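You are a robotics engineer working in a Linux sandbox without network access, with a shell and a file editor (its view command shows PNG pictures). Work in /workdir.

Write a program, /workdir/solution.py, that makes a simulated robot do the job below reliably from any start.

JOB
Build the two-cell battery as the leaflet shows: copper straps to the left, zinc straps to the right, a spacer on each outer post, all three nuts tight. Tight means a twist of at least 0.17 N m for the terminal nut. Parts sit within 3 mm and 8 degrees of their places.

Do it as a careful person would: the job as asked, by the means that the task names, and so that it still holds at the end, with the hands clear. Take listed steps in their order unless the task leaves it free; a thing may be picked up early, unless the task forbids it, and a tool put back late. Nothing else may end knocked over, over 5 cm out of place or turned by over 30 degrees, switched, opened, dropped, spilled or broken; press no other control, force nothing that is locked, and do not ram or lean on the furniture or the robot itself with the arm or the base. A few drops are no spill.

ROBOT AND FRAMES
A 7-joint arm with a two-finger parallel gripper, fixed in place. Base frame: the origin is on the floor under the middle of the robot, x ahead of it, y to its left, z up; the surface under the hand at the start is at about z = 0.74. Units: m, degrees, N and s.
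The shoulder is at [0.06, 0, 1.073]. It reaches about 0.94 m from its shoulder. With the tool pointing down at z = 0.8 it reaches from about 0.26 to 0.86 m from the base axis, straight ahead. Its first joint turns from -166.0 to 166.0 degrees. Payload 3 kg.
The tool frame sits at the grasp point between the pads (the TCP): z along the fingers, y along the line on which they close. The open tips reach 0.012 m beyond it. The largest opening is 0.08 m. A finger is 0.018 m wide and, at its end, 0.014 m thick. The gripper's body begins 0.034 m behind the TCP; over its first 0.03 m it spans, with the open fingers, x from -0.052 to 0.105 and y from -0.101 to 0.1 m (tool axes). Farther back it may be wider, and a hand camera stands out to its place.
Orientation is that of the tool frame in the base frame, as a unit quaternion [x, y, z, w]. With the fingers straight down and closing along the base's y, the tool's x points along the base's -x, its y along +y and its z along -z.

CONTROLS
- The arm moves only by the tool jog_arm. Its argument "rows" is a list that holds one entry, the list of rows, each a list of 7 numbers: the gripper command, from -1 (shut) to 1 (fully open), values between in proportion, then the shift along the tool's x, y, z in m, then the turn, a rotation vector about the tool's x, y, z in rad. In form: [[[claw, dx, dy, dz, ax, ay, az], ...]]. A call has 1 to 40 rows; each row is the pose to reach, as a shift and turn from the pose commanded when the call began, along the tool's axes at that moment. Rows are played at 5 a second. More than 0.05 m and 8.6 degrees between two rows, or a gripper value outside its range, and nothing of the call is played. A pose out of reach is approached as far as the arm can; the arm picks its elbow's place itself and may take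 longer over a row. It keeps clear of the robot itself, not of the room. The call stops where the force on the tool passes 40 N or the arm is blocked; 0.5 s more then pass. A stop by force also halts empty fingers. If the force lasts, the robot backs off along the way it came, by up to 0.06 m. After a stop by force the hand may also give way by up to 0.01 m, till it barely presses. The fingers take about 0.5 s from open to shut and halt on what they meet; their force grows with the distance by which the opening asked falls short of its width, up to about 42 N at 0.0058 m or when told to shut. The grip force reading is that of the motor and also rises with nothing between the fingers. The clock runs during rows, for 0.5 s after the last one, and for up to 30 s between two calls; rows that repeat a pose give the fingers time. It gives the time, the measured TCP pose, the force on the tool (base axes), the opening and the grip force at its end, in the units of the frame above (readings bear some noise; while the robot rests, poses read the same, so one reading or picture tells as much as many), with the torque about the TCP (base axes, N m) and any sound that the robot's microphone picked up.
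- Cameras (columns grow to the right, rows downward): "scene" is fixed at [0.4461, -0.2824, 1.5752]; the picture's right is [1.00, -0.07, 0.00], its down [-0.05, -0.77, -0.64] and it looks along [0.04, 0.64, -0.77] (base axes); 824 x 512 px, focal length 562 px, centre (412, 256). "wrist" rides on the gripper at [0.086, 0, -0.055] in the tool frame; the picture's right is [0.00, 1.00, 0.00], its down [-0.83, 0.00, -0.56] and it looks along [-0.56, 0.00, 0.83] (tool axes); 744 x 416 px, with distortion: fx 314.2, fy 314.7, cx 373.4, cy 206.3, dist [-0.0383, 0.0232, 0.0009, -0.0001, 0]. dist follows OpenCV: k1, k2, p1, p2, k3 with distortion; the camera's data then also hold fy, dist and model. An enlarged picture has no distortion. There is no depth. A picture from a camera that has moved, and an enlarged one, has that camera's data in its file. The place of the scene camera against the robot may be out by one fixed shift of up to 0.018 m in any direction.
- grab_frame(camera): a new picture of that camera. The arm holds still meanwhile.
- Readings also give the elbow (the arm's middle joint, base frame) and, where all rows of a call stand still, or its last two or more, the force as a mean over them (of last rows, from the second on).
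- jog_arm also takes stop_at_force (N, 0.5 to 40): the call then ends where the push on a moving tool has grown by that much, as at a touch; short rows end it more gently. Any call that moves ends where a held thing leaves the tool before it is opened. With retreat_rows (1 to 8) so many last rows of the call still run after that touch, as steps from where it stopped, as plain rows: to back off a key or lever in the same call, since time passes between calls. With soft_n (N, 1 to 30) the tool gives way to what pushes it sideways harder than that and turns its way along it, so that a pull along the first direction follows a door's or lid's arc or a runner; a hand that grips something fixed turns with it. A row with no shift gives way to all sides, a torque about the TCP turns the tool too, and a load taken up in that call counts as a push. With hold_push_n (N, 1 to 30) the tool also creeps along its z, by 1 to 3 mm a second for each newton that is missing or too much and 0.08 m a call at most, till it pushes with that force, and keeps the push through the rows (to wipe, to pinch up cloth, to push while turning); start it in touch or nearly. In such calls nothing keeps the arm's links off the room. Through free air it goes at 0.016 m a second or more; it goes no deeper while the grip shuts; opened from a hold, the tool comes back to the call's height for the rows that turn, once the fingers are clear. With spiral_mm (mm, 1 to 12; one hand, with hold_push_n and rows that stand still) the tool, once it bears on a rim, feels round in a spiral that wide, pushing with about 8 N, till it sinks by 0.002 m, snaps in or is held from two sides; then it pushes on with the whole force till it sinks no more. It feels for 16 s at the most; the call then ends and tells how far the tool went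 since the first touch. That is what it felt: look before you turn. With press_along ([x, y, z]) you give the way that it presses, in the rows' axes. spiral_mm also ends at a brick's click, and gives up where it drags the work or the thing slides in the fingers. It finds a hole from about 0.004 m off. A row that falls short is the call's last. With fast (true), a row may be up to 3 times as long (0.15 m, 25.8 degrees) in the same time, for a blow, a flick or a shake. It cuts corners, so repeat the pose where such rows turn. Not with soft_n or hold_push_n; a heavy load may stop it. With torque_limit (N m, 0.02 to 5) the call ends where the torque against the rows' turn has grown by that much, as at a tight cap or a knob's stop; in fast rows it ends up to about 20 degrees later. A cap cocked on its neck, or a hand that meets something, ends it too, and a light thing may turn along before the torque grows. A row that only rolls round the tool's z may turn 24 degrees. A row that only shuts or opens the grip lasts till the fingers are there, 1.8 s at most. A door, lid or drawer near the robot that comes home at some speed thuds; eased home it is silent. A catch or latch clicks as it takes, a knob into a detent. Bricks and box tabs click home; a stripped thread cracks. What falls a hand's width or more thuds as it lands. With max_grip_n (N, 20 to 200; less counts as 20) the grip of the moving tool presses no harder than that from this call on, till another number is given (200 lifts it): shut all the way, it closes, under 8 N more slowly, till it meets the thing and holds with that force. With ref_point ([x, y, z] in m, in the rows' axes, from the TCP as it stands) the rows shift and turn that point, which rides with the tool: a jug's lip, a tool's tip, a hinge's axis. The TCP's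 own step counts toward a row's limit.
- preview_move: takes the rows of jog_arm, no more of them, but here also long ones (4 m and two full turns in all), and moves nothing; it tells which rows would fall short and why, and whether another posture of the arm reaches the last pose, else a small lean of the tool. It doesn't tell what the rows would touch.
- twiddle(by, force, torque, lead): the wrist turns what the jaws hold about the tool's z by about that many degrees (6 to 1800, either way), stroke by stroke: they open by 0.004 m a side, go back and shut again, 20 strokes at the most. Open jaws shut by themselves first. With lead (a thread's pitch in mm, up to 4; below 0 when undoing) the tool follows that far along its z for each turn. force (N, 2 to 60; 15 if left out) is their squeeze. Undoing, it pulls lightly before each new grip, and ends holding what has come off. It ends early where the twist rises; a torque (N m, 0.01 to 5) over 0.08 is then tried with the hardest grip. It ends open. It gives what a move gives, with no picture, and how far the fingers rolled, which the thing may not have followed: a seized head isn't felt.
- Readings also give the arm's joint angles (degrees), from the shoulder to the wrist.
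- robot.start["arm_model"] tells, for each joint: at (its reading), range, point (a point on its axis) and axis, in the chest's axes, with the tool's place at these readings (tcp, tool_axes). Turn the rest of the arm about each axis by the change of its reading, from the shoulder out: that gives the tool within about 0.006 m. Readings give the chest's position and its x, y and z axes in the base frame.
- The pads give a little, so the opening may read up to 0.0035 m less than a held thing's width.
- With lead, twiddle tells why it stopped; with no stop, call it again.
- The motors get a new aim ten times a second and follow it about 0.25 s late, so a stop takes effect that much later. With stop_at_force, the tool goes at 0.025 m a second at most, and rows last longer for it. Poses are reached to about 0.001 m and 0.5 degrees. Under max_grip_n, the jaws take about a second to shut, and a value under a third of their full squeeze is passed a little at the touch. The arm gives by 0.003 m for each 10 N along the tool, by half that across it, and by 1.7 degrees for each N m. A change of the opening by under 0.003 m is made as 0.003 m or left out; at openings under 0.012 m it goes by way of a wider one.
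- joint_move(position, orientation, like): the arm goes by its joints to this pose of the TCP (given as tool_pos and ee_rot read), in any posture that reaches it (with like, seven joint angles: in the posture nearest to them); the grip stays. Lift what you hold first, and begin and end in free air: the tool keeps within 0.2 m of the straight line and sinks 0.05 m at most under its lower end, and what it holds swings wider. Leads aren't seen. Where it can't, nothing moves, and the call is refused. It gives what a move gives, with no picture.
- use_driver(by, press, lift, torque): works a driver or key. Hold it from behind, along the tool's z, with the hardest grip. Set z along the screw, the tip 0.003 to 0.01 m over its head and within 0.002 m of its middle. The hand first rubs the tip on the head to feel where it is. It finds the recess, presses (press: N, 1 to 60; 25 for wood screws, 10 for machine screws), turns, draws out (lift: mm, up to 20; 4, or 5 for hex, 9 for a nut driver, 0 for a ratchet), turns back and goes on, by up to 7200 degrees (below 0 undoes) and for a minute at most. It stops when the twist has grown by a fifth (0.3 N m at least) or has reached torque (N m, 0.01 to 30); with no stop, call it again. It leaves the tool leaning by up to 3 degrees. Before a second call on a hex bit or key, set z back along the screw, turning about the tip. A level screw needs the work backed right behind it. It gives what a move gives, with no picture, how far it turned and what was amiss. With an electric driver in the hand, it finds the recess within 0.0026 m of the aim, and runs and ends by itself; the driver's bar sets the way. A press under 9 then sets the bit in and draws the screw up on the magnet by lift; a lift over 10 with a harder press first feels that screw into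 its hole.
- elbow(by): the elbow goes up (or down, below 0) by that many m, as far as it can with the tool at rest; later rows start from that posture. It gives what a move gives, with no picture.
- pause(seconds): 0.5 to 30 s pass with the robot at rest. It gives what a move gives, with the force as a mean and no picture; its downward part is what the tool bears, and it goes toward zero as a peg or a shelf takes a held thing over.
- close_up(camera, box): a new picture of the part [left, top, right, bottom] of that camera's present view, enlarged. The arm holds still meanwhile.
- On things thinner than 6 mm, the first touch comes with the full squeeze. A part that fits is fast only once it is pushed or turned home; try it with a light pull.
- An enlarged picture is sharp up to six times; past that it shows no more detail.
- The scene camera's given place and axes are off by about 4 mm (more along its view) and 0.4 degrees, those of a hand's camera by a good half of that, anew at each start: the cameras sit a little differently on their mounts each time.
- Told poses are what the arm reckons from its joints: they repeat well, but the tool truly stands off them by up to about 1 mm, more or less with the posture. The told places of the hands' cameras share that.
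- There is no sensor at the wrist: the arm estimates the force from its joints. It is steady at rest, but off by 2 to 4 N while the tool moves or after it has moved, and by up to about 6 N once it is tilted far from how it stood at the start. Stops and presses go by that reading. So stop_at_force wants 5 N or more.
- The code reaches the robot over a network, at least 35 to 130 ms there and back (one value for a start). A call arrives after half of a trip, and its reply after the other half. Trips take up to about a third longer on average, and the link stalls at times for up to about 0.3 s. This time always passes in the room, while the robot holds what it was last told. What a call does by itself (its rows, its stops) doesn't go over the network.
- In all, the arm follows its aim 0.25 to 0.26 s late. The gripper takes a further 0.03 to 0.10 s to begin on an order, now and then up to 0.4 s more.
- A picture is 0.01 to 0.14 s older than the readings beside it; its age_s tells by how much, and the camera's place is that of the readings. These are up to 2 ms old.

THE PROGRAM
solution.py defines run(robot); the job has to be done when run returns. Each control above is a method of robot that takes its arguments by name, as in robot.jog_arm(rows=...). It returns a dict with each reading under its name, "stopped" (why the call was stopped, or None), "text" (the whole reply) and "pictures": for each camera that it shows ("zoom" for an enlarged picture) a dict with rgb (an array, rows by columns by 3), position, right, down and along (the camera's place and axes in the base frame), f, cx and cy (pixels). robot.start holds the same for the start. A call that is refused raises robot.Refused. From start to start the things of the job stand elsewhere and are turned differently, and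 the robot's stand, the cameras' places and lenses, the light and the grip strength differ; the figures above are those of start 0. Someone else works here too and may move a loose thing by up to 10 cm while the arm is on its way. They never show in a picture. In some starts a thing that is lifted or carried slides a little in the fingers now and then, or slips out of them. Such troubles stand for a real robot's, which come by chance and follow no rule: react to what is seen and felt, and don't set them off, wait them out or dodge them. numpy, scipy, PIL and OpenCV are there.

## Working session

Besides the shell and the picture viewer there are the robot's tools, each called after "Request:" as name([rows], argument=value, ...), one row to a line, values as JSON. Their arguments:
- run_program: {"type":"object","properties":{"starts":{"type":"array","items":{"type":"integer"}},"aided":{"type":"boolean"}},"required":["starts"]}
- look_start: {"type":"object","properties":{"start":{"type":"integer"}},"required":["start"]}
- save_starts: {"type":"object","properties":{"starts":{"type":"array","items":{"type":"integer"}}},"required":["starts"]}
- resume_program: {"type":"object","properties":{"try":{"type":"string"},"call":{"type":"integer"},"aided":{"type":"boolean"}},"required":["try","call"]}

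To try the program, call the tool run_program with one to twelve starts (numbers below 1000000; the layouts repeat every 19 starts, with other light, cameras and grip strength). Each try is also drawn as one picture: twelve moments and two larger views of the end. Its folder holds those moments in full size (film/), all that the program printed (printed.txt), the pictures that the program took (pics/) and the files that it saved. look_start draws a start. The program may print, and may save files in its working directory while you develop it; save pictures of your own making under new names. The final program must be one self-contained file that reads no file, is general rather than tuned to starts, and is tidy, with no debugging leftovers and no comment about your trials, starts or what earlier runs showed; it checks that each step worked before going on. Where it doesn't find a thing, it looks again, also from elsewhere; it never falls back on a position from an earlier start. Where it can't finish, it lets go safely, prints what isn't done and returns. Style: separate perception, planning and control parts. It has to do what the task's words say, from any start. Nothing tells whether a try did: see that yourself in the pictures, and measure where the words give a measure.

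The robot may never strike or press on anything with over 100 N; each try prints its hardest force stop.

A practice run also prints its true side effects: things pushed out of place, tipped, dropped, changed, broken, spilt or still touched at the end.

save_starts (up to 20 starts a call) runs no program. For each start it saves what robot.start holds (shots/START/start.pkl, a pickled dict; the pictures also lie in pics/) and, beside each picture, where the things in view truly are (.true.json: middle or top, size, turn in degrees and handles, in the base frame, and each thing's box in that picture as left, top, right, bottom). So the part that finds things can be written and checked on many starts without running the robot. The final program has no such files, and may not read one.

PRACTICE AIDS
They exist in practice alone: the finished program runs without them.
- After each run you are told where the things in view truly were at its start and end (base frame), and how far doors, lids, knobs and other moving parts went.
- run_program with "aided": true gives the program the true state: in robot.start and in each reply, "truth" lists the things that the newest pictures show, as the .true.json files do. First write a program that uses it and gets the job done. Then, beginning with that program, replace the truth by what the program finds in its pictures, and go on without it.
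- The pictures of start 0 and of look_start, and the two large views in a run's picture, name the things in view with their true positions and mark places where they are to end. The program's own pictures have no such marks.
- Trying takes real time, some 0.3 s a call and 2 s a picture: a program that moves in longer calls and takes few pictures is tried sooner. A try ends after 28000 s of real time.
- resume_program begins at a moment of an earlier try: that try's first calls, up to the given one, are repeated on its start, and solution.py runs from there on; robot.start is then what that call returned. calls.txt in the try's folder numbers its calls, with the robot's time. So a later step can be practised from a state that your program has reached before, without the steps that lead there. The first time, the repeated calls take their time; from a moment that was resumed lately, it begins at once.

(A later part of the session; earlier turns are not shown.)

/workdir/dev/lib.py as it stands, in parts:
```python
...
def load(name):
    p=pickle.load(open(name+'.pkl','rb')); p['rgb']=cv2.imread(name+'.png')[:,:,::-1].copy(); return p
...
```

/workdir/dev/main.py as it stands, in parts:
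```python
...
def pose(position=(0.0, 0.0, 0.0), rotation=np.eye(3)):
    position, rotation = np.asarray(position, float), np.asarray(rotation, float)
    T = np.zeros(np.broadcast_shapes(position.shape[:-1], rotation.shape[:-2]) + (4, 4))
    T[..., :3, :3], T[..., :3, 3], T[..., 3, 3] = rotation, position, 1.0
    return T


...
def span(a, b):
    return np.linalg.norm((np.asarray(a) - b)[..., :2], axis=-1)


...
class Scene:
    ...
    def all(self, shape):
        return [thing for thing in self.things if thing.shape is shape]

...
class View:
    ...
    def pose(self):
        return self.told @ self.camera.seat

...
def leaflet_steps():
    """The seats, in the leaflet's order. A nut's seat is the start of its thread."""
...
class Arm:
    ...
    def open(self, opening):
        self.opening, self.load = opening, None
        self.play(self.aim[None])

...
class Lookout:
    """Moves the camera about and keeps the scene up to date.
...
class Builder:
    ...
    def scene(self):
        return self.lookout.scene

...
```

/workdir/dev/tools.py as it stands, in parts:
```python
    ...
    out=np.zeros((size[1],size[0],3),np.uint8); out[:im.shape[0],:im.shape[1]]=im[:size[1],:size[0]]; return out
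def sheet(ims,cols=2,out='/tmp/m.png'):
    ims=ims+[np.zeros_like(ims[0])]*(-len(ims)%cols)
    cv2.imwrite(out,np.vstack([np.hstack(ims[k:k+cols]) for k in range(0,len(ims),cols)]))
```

```bash
cd /workdir; python - <<'E'
import cv2,numpy as np
ims=[]
for s,ns in ((111,(348,352)),(115,(300,304)),(113,(399,403)),(113,(131,137))):
    for n in ns:
        im=cv2.imread(f'runs/023_start{s}/pics/{n:03d}_zoom.png'); k=min(600/im.shape[1],340/im.shape[0]); im=cv2.resize(im,None,fx=k,fy=k)
        o=np.zeros((340,600,3),np.uint8); o[:im.shape[0],:im.shape[1]]=im[:340,:600]; cv2.putText(o,f'{s}/{n}',(5,18),0,.6,(255,255,255),1); ims.append(o)
cv2.imwrite('/tmp/m.png',np.vstack([np.hstack(ims[k:k+2]) for k in range(0,8,2)]))
E
sed -n 112,135p runs/023_start113/calls.txt
```

```text
112 284.6 s jog_arm
113 284.6 s close_up
114 290.1 s jog_arm
115 290.1 s close_up
116 291.6 s jog_arm
117 294.4 s jog_arm
118 295.4 s jog_arm
119 297.9 s jog_arm
120 302.1 s jog_arm
121 302.1 s close_up
122 304.4 s jog_arm
123 304.5 s close_up
124 310.0 s jog_arm
125 310.1 s close_up
126 311.5 s jog_arm
127 314.4 s jog_arm
128 315.4 s jog_arm
129 318.0 s jog_arm
130 322.2 s jog_arm
131 322.3 s close_up
132 324.6 s jog_arm
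133 324.7 s close_up
134 331.1 s jog_arm
135 331.1 s close_up
```

View /tmp/m.png

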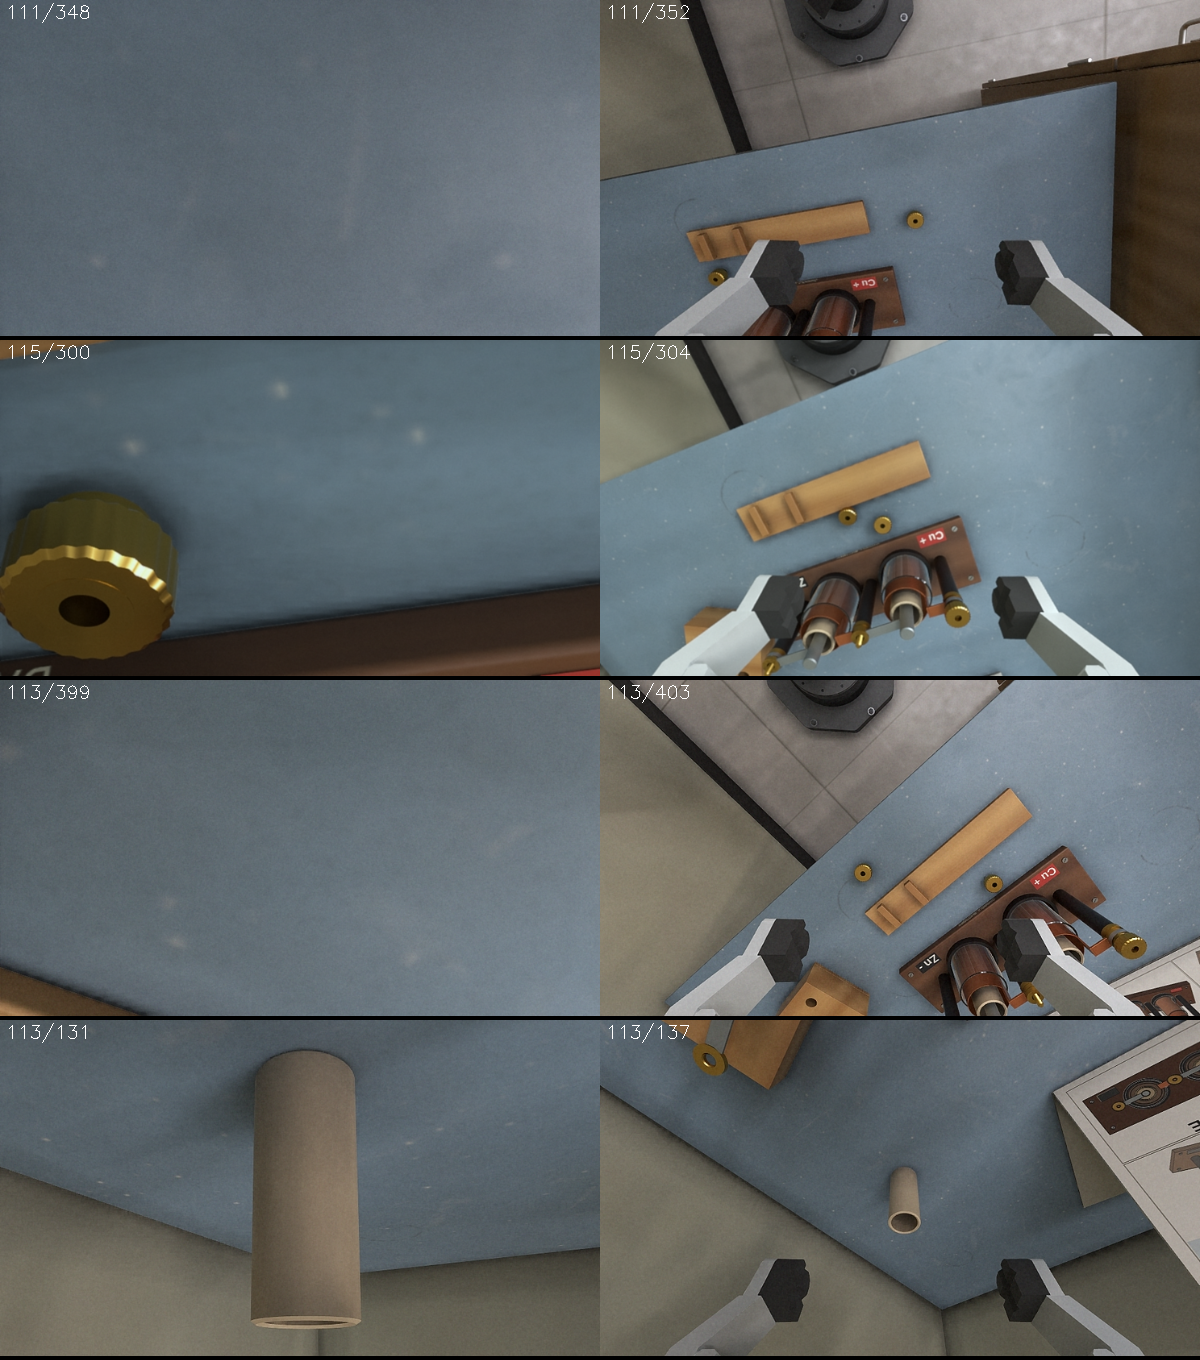

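```bash
cd /workdir; cat > solution.py <<'E'
import sys; sys.path.insert(0,'/workdir/dev')
import harness, main
steps=main.leaflet_steps()
main.leaflet_steps=lambda: steps[4:6]
main.TRIES=4
def run(robot): harness.run(main,robot)
E
```

```text
(no output)
```

Request:
run_program(starts=[113], aided=true)

```text
start 113: the program ran to its end; ended at 200 s after 87 calls; force stops 0; side effects: none; picture: runs/024_start113/film.png
truly, at the start (base frame, m): battery jar middle [0.369, 0.328, 0.769], turned -21.0 degrees; copper sleeve middle [0.405, 0.668, 0.785], turned 72.0 degrees; porous pot middle [0.912, 0.31, 0.781], turned -122.0 degrees; zinc rod middle [0.716, 0.144, 0.797], turned -34.0 degrees; spacer washer middle [0.536, 0.294, 0.758], turned -44.0 degrees; battery jar middle [0.319, 0.432, 0.769], turned 162.0 degrees; copper sleeve middle [0.561, 0.583, 0.785], turned 135.0 degrees; porous pot middle [0.623, 0.129, 0.781], turned -14.0 degrees; zinc rod middle [0.745, 0.187, 0.797], turned -34.0 degrees; spacer washer middle [0.572, 0.26, 0.758], turned -44.0 degrees; terminal nut middle [0.453, 0.365, 0.755], turned 172.0 degrees; terminal nut middle [0.518, 0.396, 0.747], turned -173.0 degrees; terminal nut middle [0.467, 0.266, 0.747], turned -122.0 degrees; parts board middle [0.5, 0.329, 0.748], turned -44.0 degrees
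truly, at the end (base frame, m): battery jar middle [0.369, 0.328, 0.769], turned -21.0 degrees; copper sleeve middle [0.405, 0.668, 0.785], turned 72.0 degrees; porous pot middle [0.912, 0.31, 0.781], turned -122.0 degrees; zinc rod middle [0.716, 0.144, 0.797], turned -34.0 degrees; spacer washer middle [0.536, 0.294, 0.758], turned -44.0 degrees; battery jar middle [0.319, 0.432, 0.769], turned 162.0 degrees; copper sleeve middle [0.561, 0.583, 0.785], turned 135.0 degrees; porous pot middle [0.565, 0.45, 0.793], turned 92.0 degrees; zinc rod middle [0.745, 0.187, 0.797], turned -34.0 degrees; spacer washer middle [0.572, 0.26, 0.758], turned -44.0 degrees; terminal nut middle [0.453, 0.365, 0.755], turned 172.0 degrees; terminal nut middle [0.518, 0.396, 0.747], turned -173.0 degrees; terminal nut middle [0.467, 0.266, 0.747], turned -122.0 degrees; parts board middle [0.5, 0.329, 0.748], turned -44.0 degrees; leaflet middle [0.738, 0.677, 0.873], turned -52.0 degrees; rod block middle [0.73, 0.166, 0.76], turned -34.0 degrees
Stopped: the left porous pot did not work out
Not done: left porous pot, right porous pot
real 293 cpu 46 s 383 MB sim 199.5
```

```bash
cd /workdir; cat > solution.py <<'E'
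import sys; sys.path.insert(0,'/workdir/dev')
import harness, main
steps=main.leaflet_steps()
steps[5].pose[2,3]-=.004
main.leaflet_steps=lambda: steps[5:6]
main.TRIES=4
survey=main.Lookout.survey
def s(self):
    survey(self); min(self.scene.all(main.POT),key=lambda t:main.span(t.pose[:3,3],0)).settled=True
main.Lookout.survey=s
def run(robot): harness.run(main,robot)
E
```

```text
(no output)
```

Request:
run_program(starts=[113], aided=true)

```text
start 113: the program ran to its end; ended at 109 s after 40 calls; force stops 0; side effects: none; picture: runs/025_start113/film.png
truly, at the start (base frame, m): battery jar middle [0.369, 0.328, 0.769], turned -21.0 degrees; copper sleeve middle [0.405, 0.668, 0.785], turned 72.0 degrees; porous pot middle [0.912, 0.31, 0.781], turned -122.0 degrees; zinc rod middle [0.716, 0.144, 0.797], turned -34.0 degrees; spacer washer middle [0.536, 0.294, 0.758], turned -44.0 degrees; battery jar middle [0.319, 0.432, 0.769], turned 162.0 degrees; copper sleeve middle [0.561, 0.583, 0.785], turned 135.0 degrees; porous pot middle [0.623, 0.129, 0.781], turned -14.0 degrees; zinc rod middle [0.745, 0.187, 0.797], turned -34.0 degrees; spacer washer middle [0.572, 0.26, 0.758], turned -44.0 degrees; terminal nut middle [0.453, 0.365, 0.755], turned 172.0 degrees; terminal nut middle [0.518, 0.396, 0.747], turned -173.0 degrees; terminal nut middle [0.467, 0.266, 0.747], turned -122.0 degrees; parts board middle [0.5, 0.329, 0.748], turned -44.0 degrees
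truly, at the end (base frame, m): battery jar middle [0.369, 0.328, 0.769], turned -21.0 degrees; copper sleeve middle [0.405, 0.668, 0.785], turned 72.0 degrees; porous pot middle [0.635, 0.38, 0.793], turned -91.0 degrees; spacer washer middle [0.536, 0.294, 0.758], turned -44.0 degrees; battery jar middle [0.319, 0.432, 0.769], turned 162.0 degrees; copper sleeve middle [0.561, 0.583, 0.785], turned 135.0 degrees; porous pot middle [0.623, 0.129, 0.781], turned -14.0 degrees; spacer washer middle [0.572, 0.26, 0.758], turned -44.0 degrees; terminal nut middle [0.453, 0.365, 0.755], turned 172.0 degrees; terminal nut middle [0.518, 0.396, 0.747], turned -173.0 degrees; terminal nut middle [0.467, 0.266, 0.747], turned -122.0 degrees; parts board middle [0.5, 0.329, 0.748], turned -44.0 degrees; rod block middle [0.73, 0.166, 0.76], turned -34.0 degrees; leaflet middle [0.738, 0.677, 0.873], turned -52.0 degrees
The battery is built and its three nuts are tight.
real 155 cpu 39 s 384 MB sim 109.0
```

```bash
cd /workdir; sed -n '30,$p' runs/025_start113/log.txt | grep -vE "locate (rod block|parts|copper|jar|zinc|nut|spacer)" | cut -c1-330 | head -40
```

```text
== right porous pot direct cost 11.0 depth 0.0077 off 0.0044 tilt 45/45 roll -5/12 r 0.90 at [0.914 0.311 0.741]  [real 85 cpu 38 s 384 MB]
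#21 jog n=26  t=74 p=[0.8714, 0.2995, 0.8651] F=[5.5, 3.5, 1.9] M=-0.17 g=0 w=0.0800 j=[27, 63, -10, 70, 7, 3, 4]  
#22 look v010 f=570
  locate porous pot q0.72 s1.00 moved [-0.6 0.4 -0.4] rot [0.  0.1 0. ] lean 0.1 TRUTH d=[1.1 1.1 0.5] tilt 0
  locate porous pot q0.84 s0.85 moved [-0.3 -0.1 0.6] rot [0.4 1.4 0. ] lean 178.6 TRUTH d=[0.8 1.0 1.1] tilt 0
#23 jog n=3  t=76 p=[0.8714, 0.2994, 0.8653] F=[5.5, 3.5, 1.9] M=-0.16 g=0 w=0.0440 j=[27, 63, -10, 70, 7, 3, 4]  
#24 jog n=14 {'stop_at_force': 8.0} t=79 p=[0.9093, 0.3092, 0.8268] F=[4.3, 1.9, 2.0] M=-0.14 g=0 w=0.0440 j=[25, 81, -10, 40, 6, 14, 7]  {'the forearm leant on something, up to 7 N': ''}
#25 jog n=1 {'max_grip_n': 22.0} t=81 p=[0.9096, 0.3094, 0.8279] F=[4.1, 3.6, 0.9] M=-0.31 g=20 w=0.0325 j=[25, 81, -11, 40, 6, 14, 7]  {'the forearm leant on something, up to 12 N': ''}
#26 jog n=22  t=86 p=[0.6323, 0.3791, 0.9663] F=[5.1, 1.4, 0.6] M=0.12 g=20 w=0.0325 j=[4, 26, 30, 124, 1, -10, -20]  {'the forearm leant on something, up to 10 N': ''}
#27 look v011 f=407
  locate_held porous pot q0.89 s0.68 moved [0.2 -0.2 0.0] rot [ 0.3  0.1 -0.5] lean 0.3 TRUTH d=[0.7 1.6 0.9] tilt 0
#28 jog n=2  t=87 p=[0.6328, 0.3788, 0.9658] F=[4.8, 1.2, 0.6] M=0.05 g=19 w=0.0325 j=[3, 27, 31, 123, 0, -10, -20]  
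#29 jog n=2  t=88 p=[0.6327, 0.379, 0.9659] F=[4.7, 1.3, 0.6] M=0.06 g=20 w=0.0325 j=[3, 27, 31, 123, 0, -10, -20]  
#30 jog n=28 {'stop_at_force': 8.0} t=94 p=[0.6316, 0.3784, 0.8416] F=[5.4, 2.4, -0.1] M=0.24 g=19 w=0.0325 j=[10, 43, 24, 119, -1, -22, -23]  
#31 jog n=2  t=95 p=[0.6328, 0.3796, 0.8415] F=[5.3, 1.9, -0.6] M=0.23 g=20 w=0.0325 j=[10, 44, 24, 119, -1, -22, -23]  
#32 jog n=2  t=96 p=[0.633, 0.3785, 0.8412] F=[5.2, 3.0, -1.2] M=0.04 g=19 w=0.0325 j=[10, 44, 24, 119, -1, -22, -23]  
#33 jog n=6 {'stop_at_force': 8.0} t=98 p=[0.6321, 0.3787, 0.8399] F=[5.1, 2.4, 2.9] M=0.24 g=20 w=0.0325 j=[10, 44, 24, 119, -1, -22, -23]  
#34 jog n=1  t=99 p=[0.6321, 0.3785, 0.8385] F=[5.8, 2.6, -0.4] M=0.20 g=0 w=0.0445 j=[10, 44, 24, 119, -1, -22, -23]  
#35 jog n=10 {'stop_at_force': 8.0} t=102 p=[0.6168, 0.3636, 0.8599] F=[4.9, 3.0, 0.6] M=-0.15 g=0 w=0.0445 j=[5, 40, 28, 125, 2, -23, -27]  
#36 jog n=4  t=103 p=[0.6044, 0.3507, 0.8773] F=[5.7, 3.3, 0.2] M=0.02 g=0 w=0.0800 j=[2, 36, 30, 129, 1, -23, -26]  
#37 look v012 f=570
  locate porous pot q0.65 s1.00 moved [-1.0 -0.6 0.4] rot [ 0.1 -0.   0. ] lean 0.1 TRUTH d=[-0.1 0.6 0.5] tilt 0
  locate porous pot q0.73 s0.85 moved [-0.1 -0.1 0.7] rot [0.4 1.5 0. ] lean 178.5 TRUTH d=[-0.2 0.6 1.1] tilt 0
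  SITS right porous pot [-1.1 0.4 0.4] lean 0.1 yaw 0.0
  SITS right porous pot [-1.1 0.4 0.4] lean 0.1 yaw 0.0
#38 jog n=1  t=104 p=[0.6046, 0.3507, 0.8772] F=[5.6, 3.4, 0.1] M=0.02 g=0 w=0.0800 j=[2, 36, 30, 129, 1, -23, -26]  
#39 jog n=10 {'stop_at_force': 8.0} t=107 p=[0.59, 0.3362, 0.8985] F=[4.3, 1.2, 1.5] M=0.10 g=0 w=0.0800 j=[-2, 31, 34, 134, -1, -23, -24]  
#40 jog n=7  t=109 p=[0.5895, 0.3355, 0.9906] F=[5.3, 1.4, 0.0] M=0.13 g=0 w=0.0800 j=[-17, 19, 48, 136, -5, -11, -17]  
!! The battery is built and its three nuts are tight.
END real 155 cpu 39 s 384 MB
```

```bash
cd /workdir; grep -l "leant" runs/*/log.txt; grep -h "leant" runs/*/log.txt | cut -c1-260 | head -30; grep -ohE "\{'[^}]*\}$" runs/0{17,20,21,22}*/log.txt | grep -v "stop_at\|max_grip\|rolled" | sed 's/[0-9.]\+/N/g' | sort | uniq -c | sort -rn | head -20; python - <<'E'
import pickle
s=pickle.load(open('/workdir/shots/0/start.pkl','rb'))
import pprint; pprint.pprint(s['arm_model'],width=200)
E
```

```text
runs/025_start113/log.txt
#24 jog n=14 {'stop_at_force': 8.0} t=79 p=[0.9093, 0.3092, 0.8268] F=[4.3, 1.9, 2.0] M=-0.14 g=0 w=0.0440 j=[25, 81, -10, 40, 6, 14, 7]  {'the forearm leant on something, up to 7 N': ''}
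#25 jog n=1 {'max_grip_n': 22.0} t=81 p=[0.9096, 0.3094, 0.8279] F=[4.1, 3.6, 0.9] M=-0.31 g=20 w=0.0325 j=[25, 81, -11, 40, 6, 14, 7]  {'the forearm leant on something, up to 12 N': ''}
#26 jog n=22  t=86 p=[0.6323, 0.3791, 0.9663] F=[5.1, 1.4, 0.6] M=0.12 g=20 w=0.0325 j=[4, 26, 30, 124, 1, -10, -20]  {'the forearm leant on something, up to 10 N': ''}
     86 {'stopped in row N': "the force on the tool changed by as much as was asked; the commanded pose now lies on the row's line, as far along as the tool got"}
     14 {'out of reach, approached as far as the arm can': 'row N (row N: the arm is stretched; short by N m and N degrees)'}
      4 {'stopped in row N': 'the held thing left the tool; the commanded pose is now the measured one'}
      4 {'heard': 'thud'}
      2 {'the tool went since the first touch': [-N, N, -N], 'stopped in row N': 'it sank and bears again, or is held from two sides; the commanded pose is now the measured one'}
      2 {'heard': 'thud', 'stopped in row N': 'the held thing left the tool; the commanded pose is now the measured one'}
      2 {'heard': 'crash'}
      1 {'the tool went since the first touch': [N, -N, N], 'stopped in row N': 'it sank and bears again, or is held from two sides; the commanded pose is now the measured one'}
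      1 {'the tool went since the first touch': [-N, -N, -N], 'stopped in row N': 'it sank and bears again, or is held from two sides; the commanded pose is now the measured one'}
{'at': [42.1, -24.43, 0.86, 141.83, 0.31, 62.55, 42.63],
 'axis': [[0.0, 0.0, 1.0], [-0.6704, 0.742, 0.0], [-0.3069, -0.2773, 0.9105], [-0.6805, 0.7328, -0.0062], [0.6525, 0.6021, -0.4602], [-0.6787, 0.7345, -0.0014], [0.0016, -0.0005, -1.0]],
 'point': [[0.06, 0.0, 0.0], [0.06, 0.0, 0.0], [-0.037, -0.0876, 0.2877], [0.0179, -0.0364, 0.3218], [0.296, 0.221, 0.2184], [0.296, 0.221, 0.2184], [0.3608, 0.2807, 0.1114]],
 'range': [[-164.0, 164.0], [-99.0, 99.0], [-164.0, 164.0], [6.0, 174.0], [-164.0, 164.0], [-33.0, 179.0], [-209.0, 119.0]],
 'slides': [False, False, False, False, False, False, False],
 'tcp': [0.361, 0.2806, 0.0114],
 'tool_axes': [[-1.0, -0.0019, -0.0016], [-0.0019, 1.0, -0.0005], [0.0016, -0.0005, -1.0]]}
```

View /workdir/runs/025_start113/film.png

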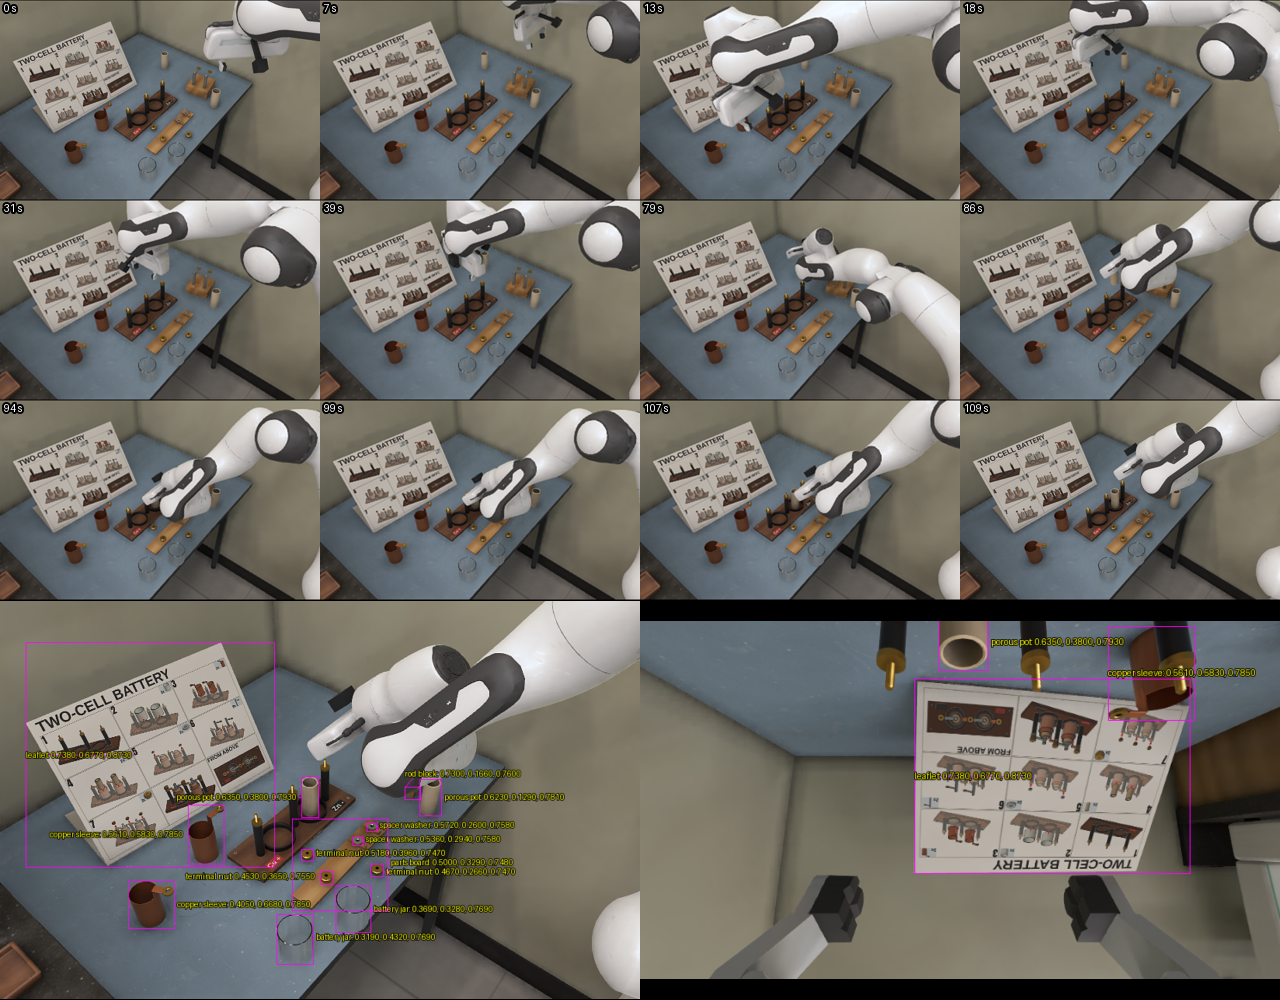

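```bash
cd /workdir; ls; ls dev dev/src; wc -l dev/src/*; cat solution.py
```

```text
dev
pics
runs
shots
solution.py
start0
dev:
__pycache__
bias.py
bias2.py
build.py
cmap.py
cover.py
dims.py
edit.py
geo.py
harness.py
lg.sh
lib.py
main.py
mont.py
nuts.py
pl.py
refit.py
regress.py
show.py
slips.py
solution_dev.py
src
src_v1
src_v2
stub.py
sum.sh
tools.py

dev/src:
10_geometry.py
20_shapes.py
25_scene.py
30_vision.py
35_search.py
40_planning.py
45_grasps.py
50_arm.py
60_lookout.py
70_job.py
  103 dev/src/10_geometry.py
  267 dev/src/20_shapes.py
   93 dev/src/25_scene.py
  270 dev/src/30_vision.py
  301 dev/src/35_search.py
  158 dev/src/40_planning.py
  348 dev/src/45_grasps.py
  166 dev/src/50_arm.py
  192 dev/src/60_lookout.py
  253 dev/src/70_job.py
 2151 total
import sys; sys.path.insert(0,'/workdir/dev')
import harness, main
steps=main.leaflet_steps()
steps[5].pose[2,3]-=.004
main.leaflet_steps=lambda: steps[5:6]
main.TRIES=4
survey=main.Lookout.survey
def s(self):
    survey(self); min(self.scene.all(main.POT),key=lambda t:main.span(t.pose[:3,3],0)).settled=True
main.Lookout.survey=s
def run(robot): harness.run(main,robot)
```

```bash
cd /workdir; cat dev/src/40_planning.py; cat dev/src/25_scene.py
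```

```text
# ======================================================================================
# Planning: reach, clearance, routes, places to look from
# ======================================================================================

SHOULDER = np.array([0.06, 0.0, 1.073])
ARM_STRETCH, WRIST_OFFSET, WRIST_TO_TOOL = 0.719, 0.088, 0.207
ROLL_MIDDLE, ROLL_RANGE, WRIST_BEND = 45.0, 152.0, 130.0
MOST_TILT = 56.0
WIDEST = 0.08
PAD_HALF, PAD_BACK, PAD_TIP = 0.009, -0.008, 0.012
CAMERA_MOUNT = pose((0.086, 0.0, -0.055), turn(EY, -34.2) @ turn(UP, 90.0))
FIELD_OF_VIEW = np.array([1.1, 0.62])
CARRY_Z = TABLE_Z + 0.14
BACK_OFF = 0.055

HAND = [Box("hand", (-0.022, -0.102, -0.060), (0.022, 0.102, -0.034)),
        Box("hand", (-0.031, -0.102, -0.105), (0.031, 0.102, -0.060)),
        Box("hand", (-0.052, -0.018, -0.090), (-0.022, 0.018, -0.044)),
        Box("hand", (0.070, -0.017, -0.110), (0.107, 0.017, -0.048)),
        Box("hand", (0.022, -0.017, -0.110), (0.070, 0.017, -0.075))]
WRIST = Tube("hand", 0.058, -0.26, -0.105)
HAND_POINTS = np.concatenate([box.hull(0.011) for box in HAND] + [WRIST.hull(0.02)])


def fingers(shut, wide):
    """Boxes that hold the fingers at all openings from shut to wide."""
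    boxes = []
    for half, inner, outer, back, front in ((PAD_HALF, 0.0, 0.0145, PAD_BACK, PAD_TIP),
                                            (0.0100, 0.004, 0.022, -0.020, PAD_BACK),
                                            (0.0110, 0.006, 0.028, -0.036, -0.020)):
        near, far = shut / 2 + inner, wide / 2 + outer
        boxes += [Box("hand", (-half, near, back), (half, far, front)),
                  Box("hand", (-half, -far, back), (half, -near, front))]
    return boxes


@cache
def finger_points(shut, wide, step):
    return np.concatenate([box.hull(step) for box in fingers(shut, wide)])


def hand_rotation(yaw, pitch=0.0):
    """Fingers down, camera looking along yaw; pitch swings the fingers that way too."""
    return turn(UP, yaw) @ turn(EY, -np.asarray(pitch, float)) @ np.diag([-1.0, 1.0, -1.0])


def azimuth(point):
    return bearing(point - SHOULDER)


def backed_off(T, distance=BACK_OFF):
    return T @ pose((0.0, 0.0, -distance))


def swing_and_yaw(T):
    """The hand's swing away from straight down, and its yaw within the wrist's range."""
    z = T[..., :3, 2]
    swing = unit(np.cross(z, UP)) * np.arccos(np.clip(-z[..., 2:], -1.0, 1.0))
    level = Rotation.from_rotvec(-swing).as_matrix() @ T[..., :3, :3]
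    return swing, wrap(bearing(-level[..., 0]), azimuth(T[..., :3, 3]) + ROLL_MIDDLE)


def posture(T):
    """For a stack of tool poses: the arm's spare reach, the wrist's roll and the hand's tilt.

    A wrist that is bent far back needs some bend in the elbow too, which costs reach.
    """
    z, place = T[:, :3, 2], T[:, :3, 3]
    flange = place - WRIST_TO_TOOL * z - SHOULDER
    axial = (flange * z).sum(axis=1)
    radial = np.linalg.norm(flange - axial[:, None] * z, axis=1) - WRIST_OFFSET
    bend = np.maximum(np.arctan2(radial, axial) - np.radians(WRIST_BEND), 0.0)
    spare = ARM_STRETCH - np.hypot(axial, radial) - bend ** 2 / 2.3
    roll = np.abs(swing_and_yaw(T)[1] - azimuth(place) - ROLL_MIDDLE)
    return spare, roll, 180.0 - lean(T)


def strain(T):
    """How far tool poses are past the limits for planning. Up to 1, the arm still gets there."""
    spare, roll, tilt = posture(T)
    wrist = span(apply(T, -WRIST_TO_TOOL * UP), SHOULDER)
    return np.max([(0.002 - spare) / 0.003, (roll - ROLL_RANGE) / 8.0, (tilt - MOST_TILT) / 10.0,
                   (0.25 - span(T[:, :3, 3], SHOULDER)) / 0.03,
                   np.minimum((0.33 - wrist) / 0.05, (tilt - 35.0) / 10.0)], axis=0)


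def posture_cost(T, steady=False):
    """How awkward a stack of tool poses is for the arm; infinite if out of reach.

    Where the hand has to be steady, its tilt counts double.
    """
    spare, roll, tilt = posture(T)
    cost = ((1 + steady) * (tilt / 35.0) ** 2 + 2.0 * np.maximum(1.0 - spare / 0.02, 0.0) ** 2
            + 0.2 * (roll / ROLL_RANGE) ** 2 + np.maximum(roll - 135.0, 0.0) / 15.0)
    return np.where(strain(T) > 0.0, np.inf, cost)


def crowding(T, ground, shut, wide):
    """How tight it is for the hand at a stack of poses; infinite if it would hit."""
    tips = finger_points(shut, wide, 0.005)
    tight_tips = ground.headroom(T, tips) < [0.0002, 0.001, 0.0015, 0.0015, 0.0015]
    tight_body = ground.headroom(T, HAND_POINTS) < [0.0, 0.002, 0.005, 0.009, 0.014]
    cost = tight_tips @ [0.0, 1.0, 0.3, 0.1, 0.0] + tight_body @ [0.0, 0.0, 1.0, 0.4, 0.15]
    for barred in ground.barred:
        cost[(span(T[:, :3, 3], barred[:3, 3]) < 0.02) & (separation(T, barred)[1] < 20.0)] = np.inf
    return np.where(tight_tips[:, 0] | tight_body[:, 1], np.inf, cost)


def blend(start, goal, shares, turns):
    """Poses between two, with separate progress for the place and for the rotation."""
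    (swing0, yaw0), (swing1, yaw1) = swing_and_yaw(start), swing_and_yaw(goal)
    swing = Rotation.from_rotvec(swing0 + np.outer(turns, swing1 - swing0)).as_matrix()
    place = start[:3, 3] + np.outer(shares, goal[:3, 3] - start[:3, 3])
    return pose(place, swing @ hand_rotation(yaw0 + turns * (yaw1 - yaw0)))


def route(start, goal, scene, load=np.zeros((0, 3))):
    """Legs that go up, across and down, clear of all things. None if there is no way."""
    ground = Ground(scene, walls=TABLE_Z)
    points = np.concatenate([HAND_POINTS, finger_points(0.0, WIDEST, 0.01), load])
    s = np.linspace(0.0, 1.0, 61)
    detour = apply(scene.table, (0.15, 0.0, 0.0)) - (start[:3, 3] + goal[:3, 3]) / 2
    ways = []
    turning = (0.0, 1.0), (0.0, 0.5), (0.5, 1.0), (0.3, 0.7)
    for bow, (begin, end) in itertools.product((0.0, 0.5, 1.0), turning):
        path = blend(start, goal, s, np.clip((s - begin) / (end - begin), 0.0, 1.0))
        path = shifted(path, bow * np.outer(np.sin(np.pi * s), detour * [1, 1, 0]))
        swept = apply(path, points)
        over_parts = CARRY_Z - swept[..., 2].min(axis=1)
        over_ground = 0.012 - ground.headroom(path, points)[:, 2]
        need = path[:, 2, 3] + np.maximum(over_parts, over_ground)
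        need = np.minimum(np.maximum.accumulate(need), np.maximum.accumulate(need[::-1])[::-1])
        path[:, 2, 3] = np.maximum(need, path[:, 2, 3])
        beyond = scene.overhang(swept).max(axis=1)
        beyond = beyond.max() - max(beyond[0], beyond[-1], -0.004)
        strained = max(strain(path).max() - max(strain(start[None])[0], 0.0), 0.0)
        if beyond < 0.005 and strained < 1.0:
            ways.append((path[:, 2, 3].max() + 0.05 * (bow + strained), len(ways), path))
            if over_ground.max() < over_parts.max() + 0.02 and not strained:
                break
    if not ways:
        return None
    path = min(ways)[2]
    return [np.array([start, path[0]]), path, np.array([path[-1], goal])]


def vantage(point, distance, ground, yaw=None, slant=15.0):
    """A free tool pose from which the camera looks at the point, near that yaw and slant."""
    yaw = azimuth(point) if yaw is None else yaw
    turns, slants = grid(np.arange(-180.0, 180.0, 15.0), np.arange(0.0, 61.0, 7.5)).T
    eye = hand_rotation(yaw + turns, slants - 34.2) @ CAMERA_MOUNT[:3, :3]
    T = pose(point - distance * eye[..., 2], eye) @ invert(CAMERA_MOUNT)
    cost = 0.3 * posture_cost(T) + np.abs(turns) / 40.0 + np.abs(slants - slant) / 10.0
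    points = np.concatenate([HAND_POINTS, finger_points(0.0, WIDEST, 0.01)])
    cost[ground.headroom(T, points)[:, -1] < 0.02] = np.inf
    return T[cost.argmin()] if np.isfinite(cost.min()) else None


# ======================================================================================
# What is known of the scene
# ======================================================================================

@dataclass(eq=False)
class Thing:
    shape: Shape
    pose: np.ndarray
    settled: bool = False


@dataclass
class Scene:
    """The table's origin is the middle of its near edge, and its x points away.

    Sockets are the poses in the block from which rods have been drawn. Barred are tool poses
    that the arm has failed to get to.
    """
    table: np.ndarray
    table_size: np.ndarray
    things: list = field(default_factory=list)
    sockets: list = field(default_factory=list)
    barred: list = field(default_factory=list)

    def all(self, shape):
        return [thing for thing in self.things if thing.shape is shape]

    def loose(self, shape):
        return [thing for thing in self.all(shape) if not thing.settled]

    def take(self, part):
        self.things.remove(part)
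        if part.shape is ROD and lean(part.pose) < 10.0 and part.pose[2, 3] < TABLE_Z + 0.012:
            self.sockets.append(upright(part.pose, SOCKET.depth * UP))

    def free_sockets(self):
        rods = [rod.pose[:3, 3] for rod in self.all(ROD)]
        return [T for T in self.sockets if all(span(T[:3, 3], rod) > 0.01 for rod in rods)]

    def overhang(self, points):
        """How far points lie beyond the table's sides or its far edge."""
        local = apply(invert(self.table), points)
        return np.maximum(local[..., 0] - self.table_size[0],
                          np.abs(local[..., 1]) - self.table_size[1] / 2)

    def besides(self, *left_out):
        return [(t.shape, t.pose) for t in self.things if t not in left_out]


class Ground:
    """Height map of the table and what stands on it, widened by several margins.

    Whatever clears the map can also be lifted straight up. Beyond the table there may
    be walls, except on the robot's side.
    """
    CELL = 0.002
    MARGINS = np.array([0.002, 0.004, 0.008, 0.014, 0.022], np.float32)

    def __init__(self, scene, without=(), walls=2.0):
        self.barred = scene.barred
        self.frame = invert(scene.table @ pose((-0.2, -0.7, 0.0)))
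        heights = np.full((int(1.2 / self.CELL), int(1.4 / self.CELL)), walls, np.float32)
        self.shape = heights.shape
        depth, half = scene.table_size / [1, 2]
        heights[:round((0.2 + depth) / self.CELL),
                round((0.7 - half) / self.CELL):round((0.7 + half) / self.CELL)] = TABLE_Z
        heights[:round(0.17 / self.CELL)] = TABLE_Z
        for thing in scene.things:
            if thing not in without:
                points = apply(thing.pose, thing.shape.skin)
                np.maximum.at(heights.ravel(), self.cells(points), points[:, 2])
        discs = [cv2.getStructuringElement(cv2.MORPH_ELLIPSE, (2 * round(m / self.CELL) + 1,) * 2)
                 for m in self.MARGINS]
        self.maps = np.stack([cv2.dilate(heights, disc).ravel() for disc in discs], axis=1)

    def cells(self, points):
        frame = self.frame.astype(points.dtype)
        xy = (points[..., :2] @ frame[:2, :2].T + frame[:2, 3]) / self.CELL
        row, column = (np.clip(xy[..., k].astype(np.int32), 0, self.shape[k] - 1) for k in (0, 1))
        return row * self.shape[1] + column

    def height(self, points, level=0):
        return self.maps[self.cells(points), level]

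    def headroom(self, T, points):
        """For each pose and margin, the least height of the points over the map."""
        room = [np.zeros((0, len(self.MARGINS)))]
        for first in range(0, len(T), 128):
            placed = apply(T[first:first + 128].astype(np.float32), points)
            room.append((placed[..., 2:] - self.maps[self.cells(placed)]).min(axis=1))
        return np.concatenate(room)
```

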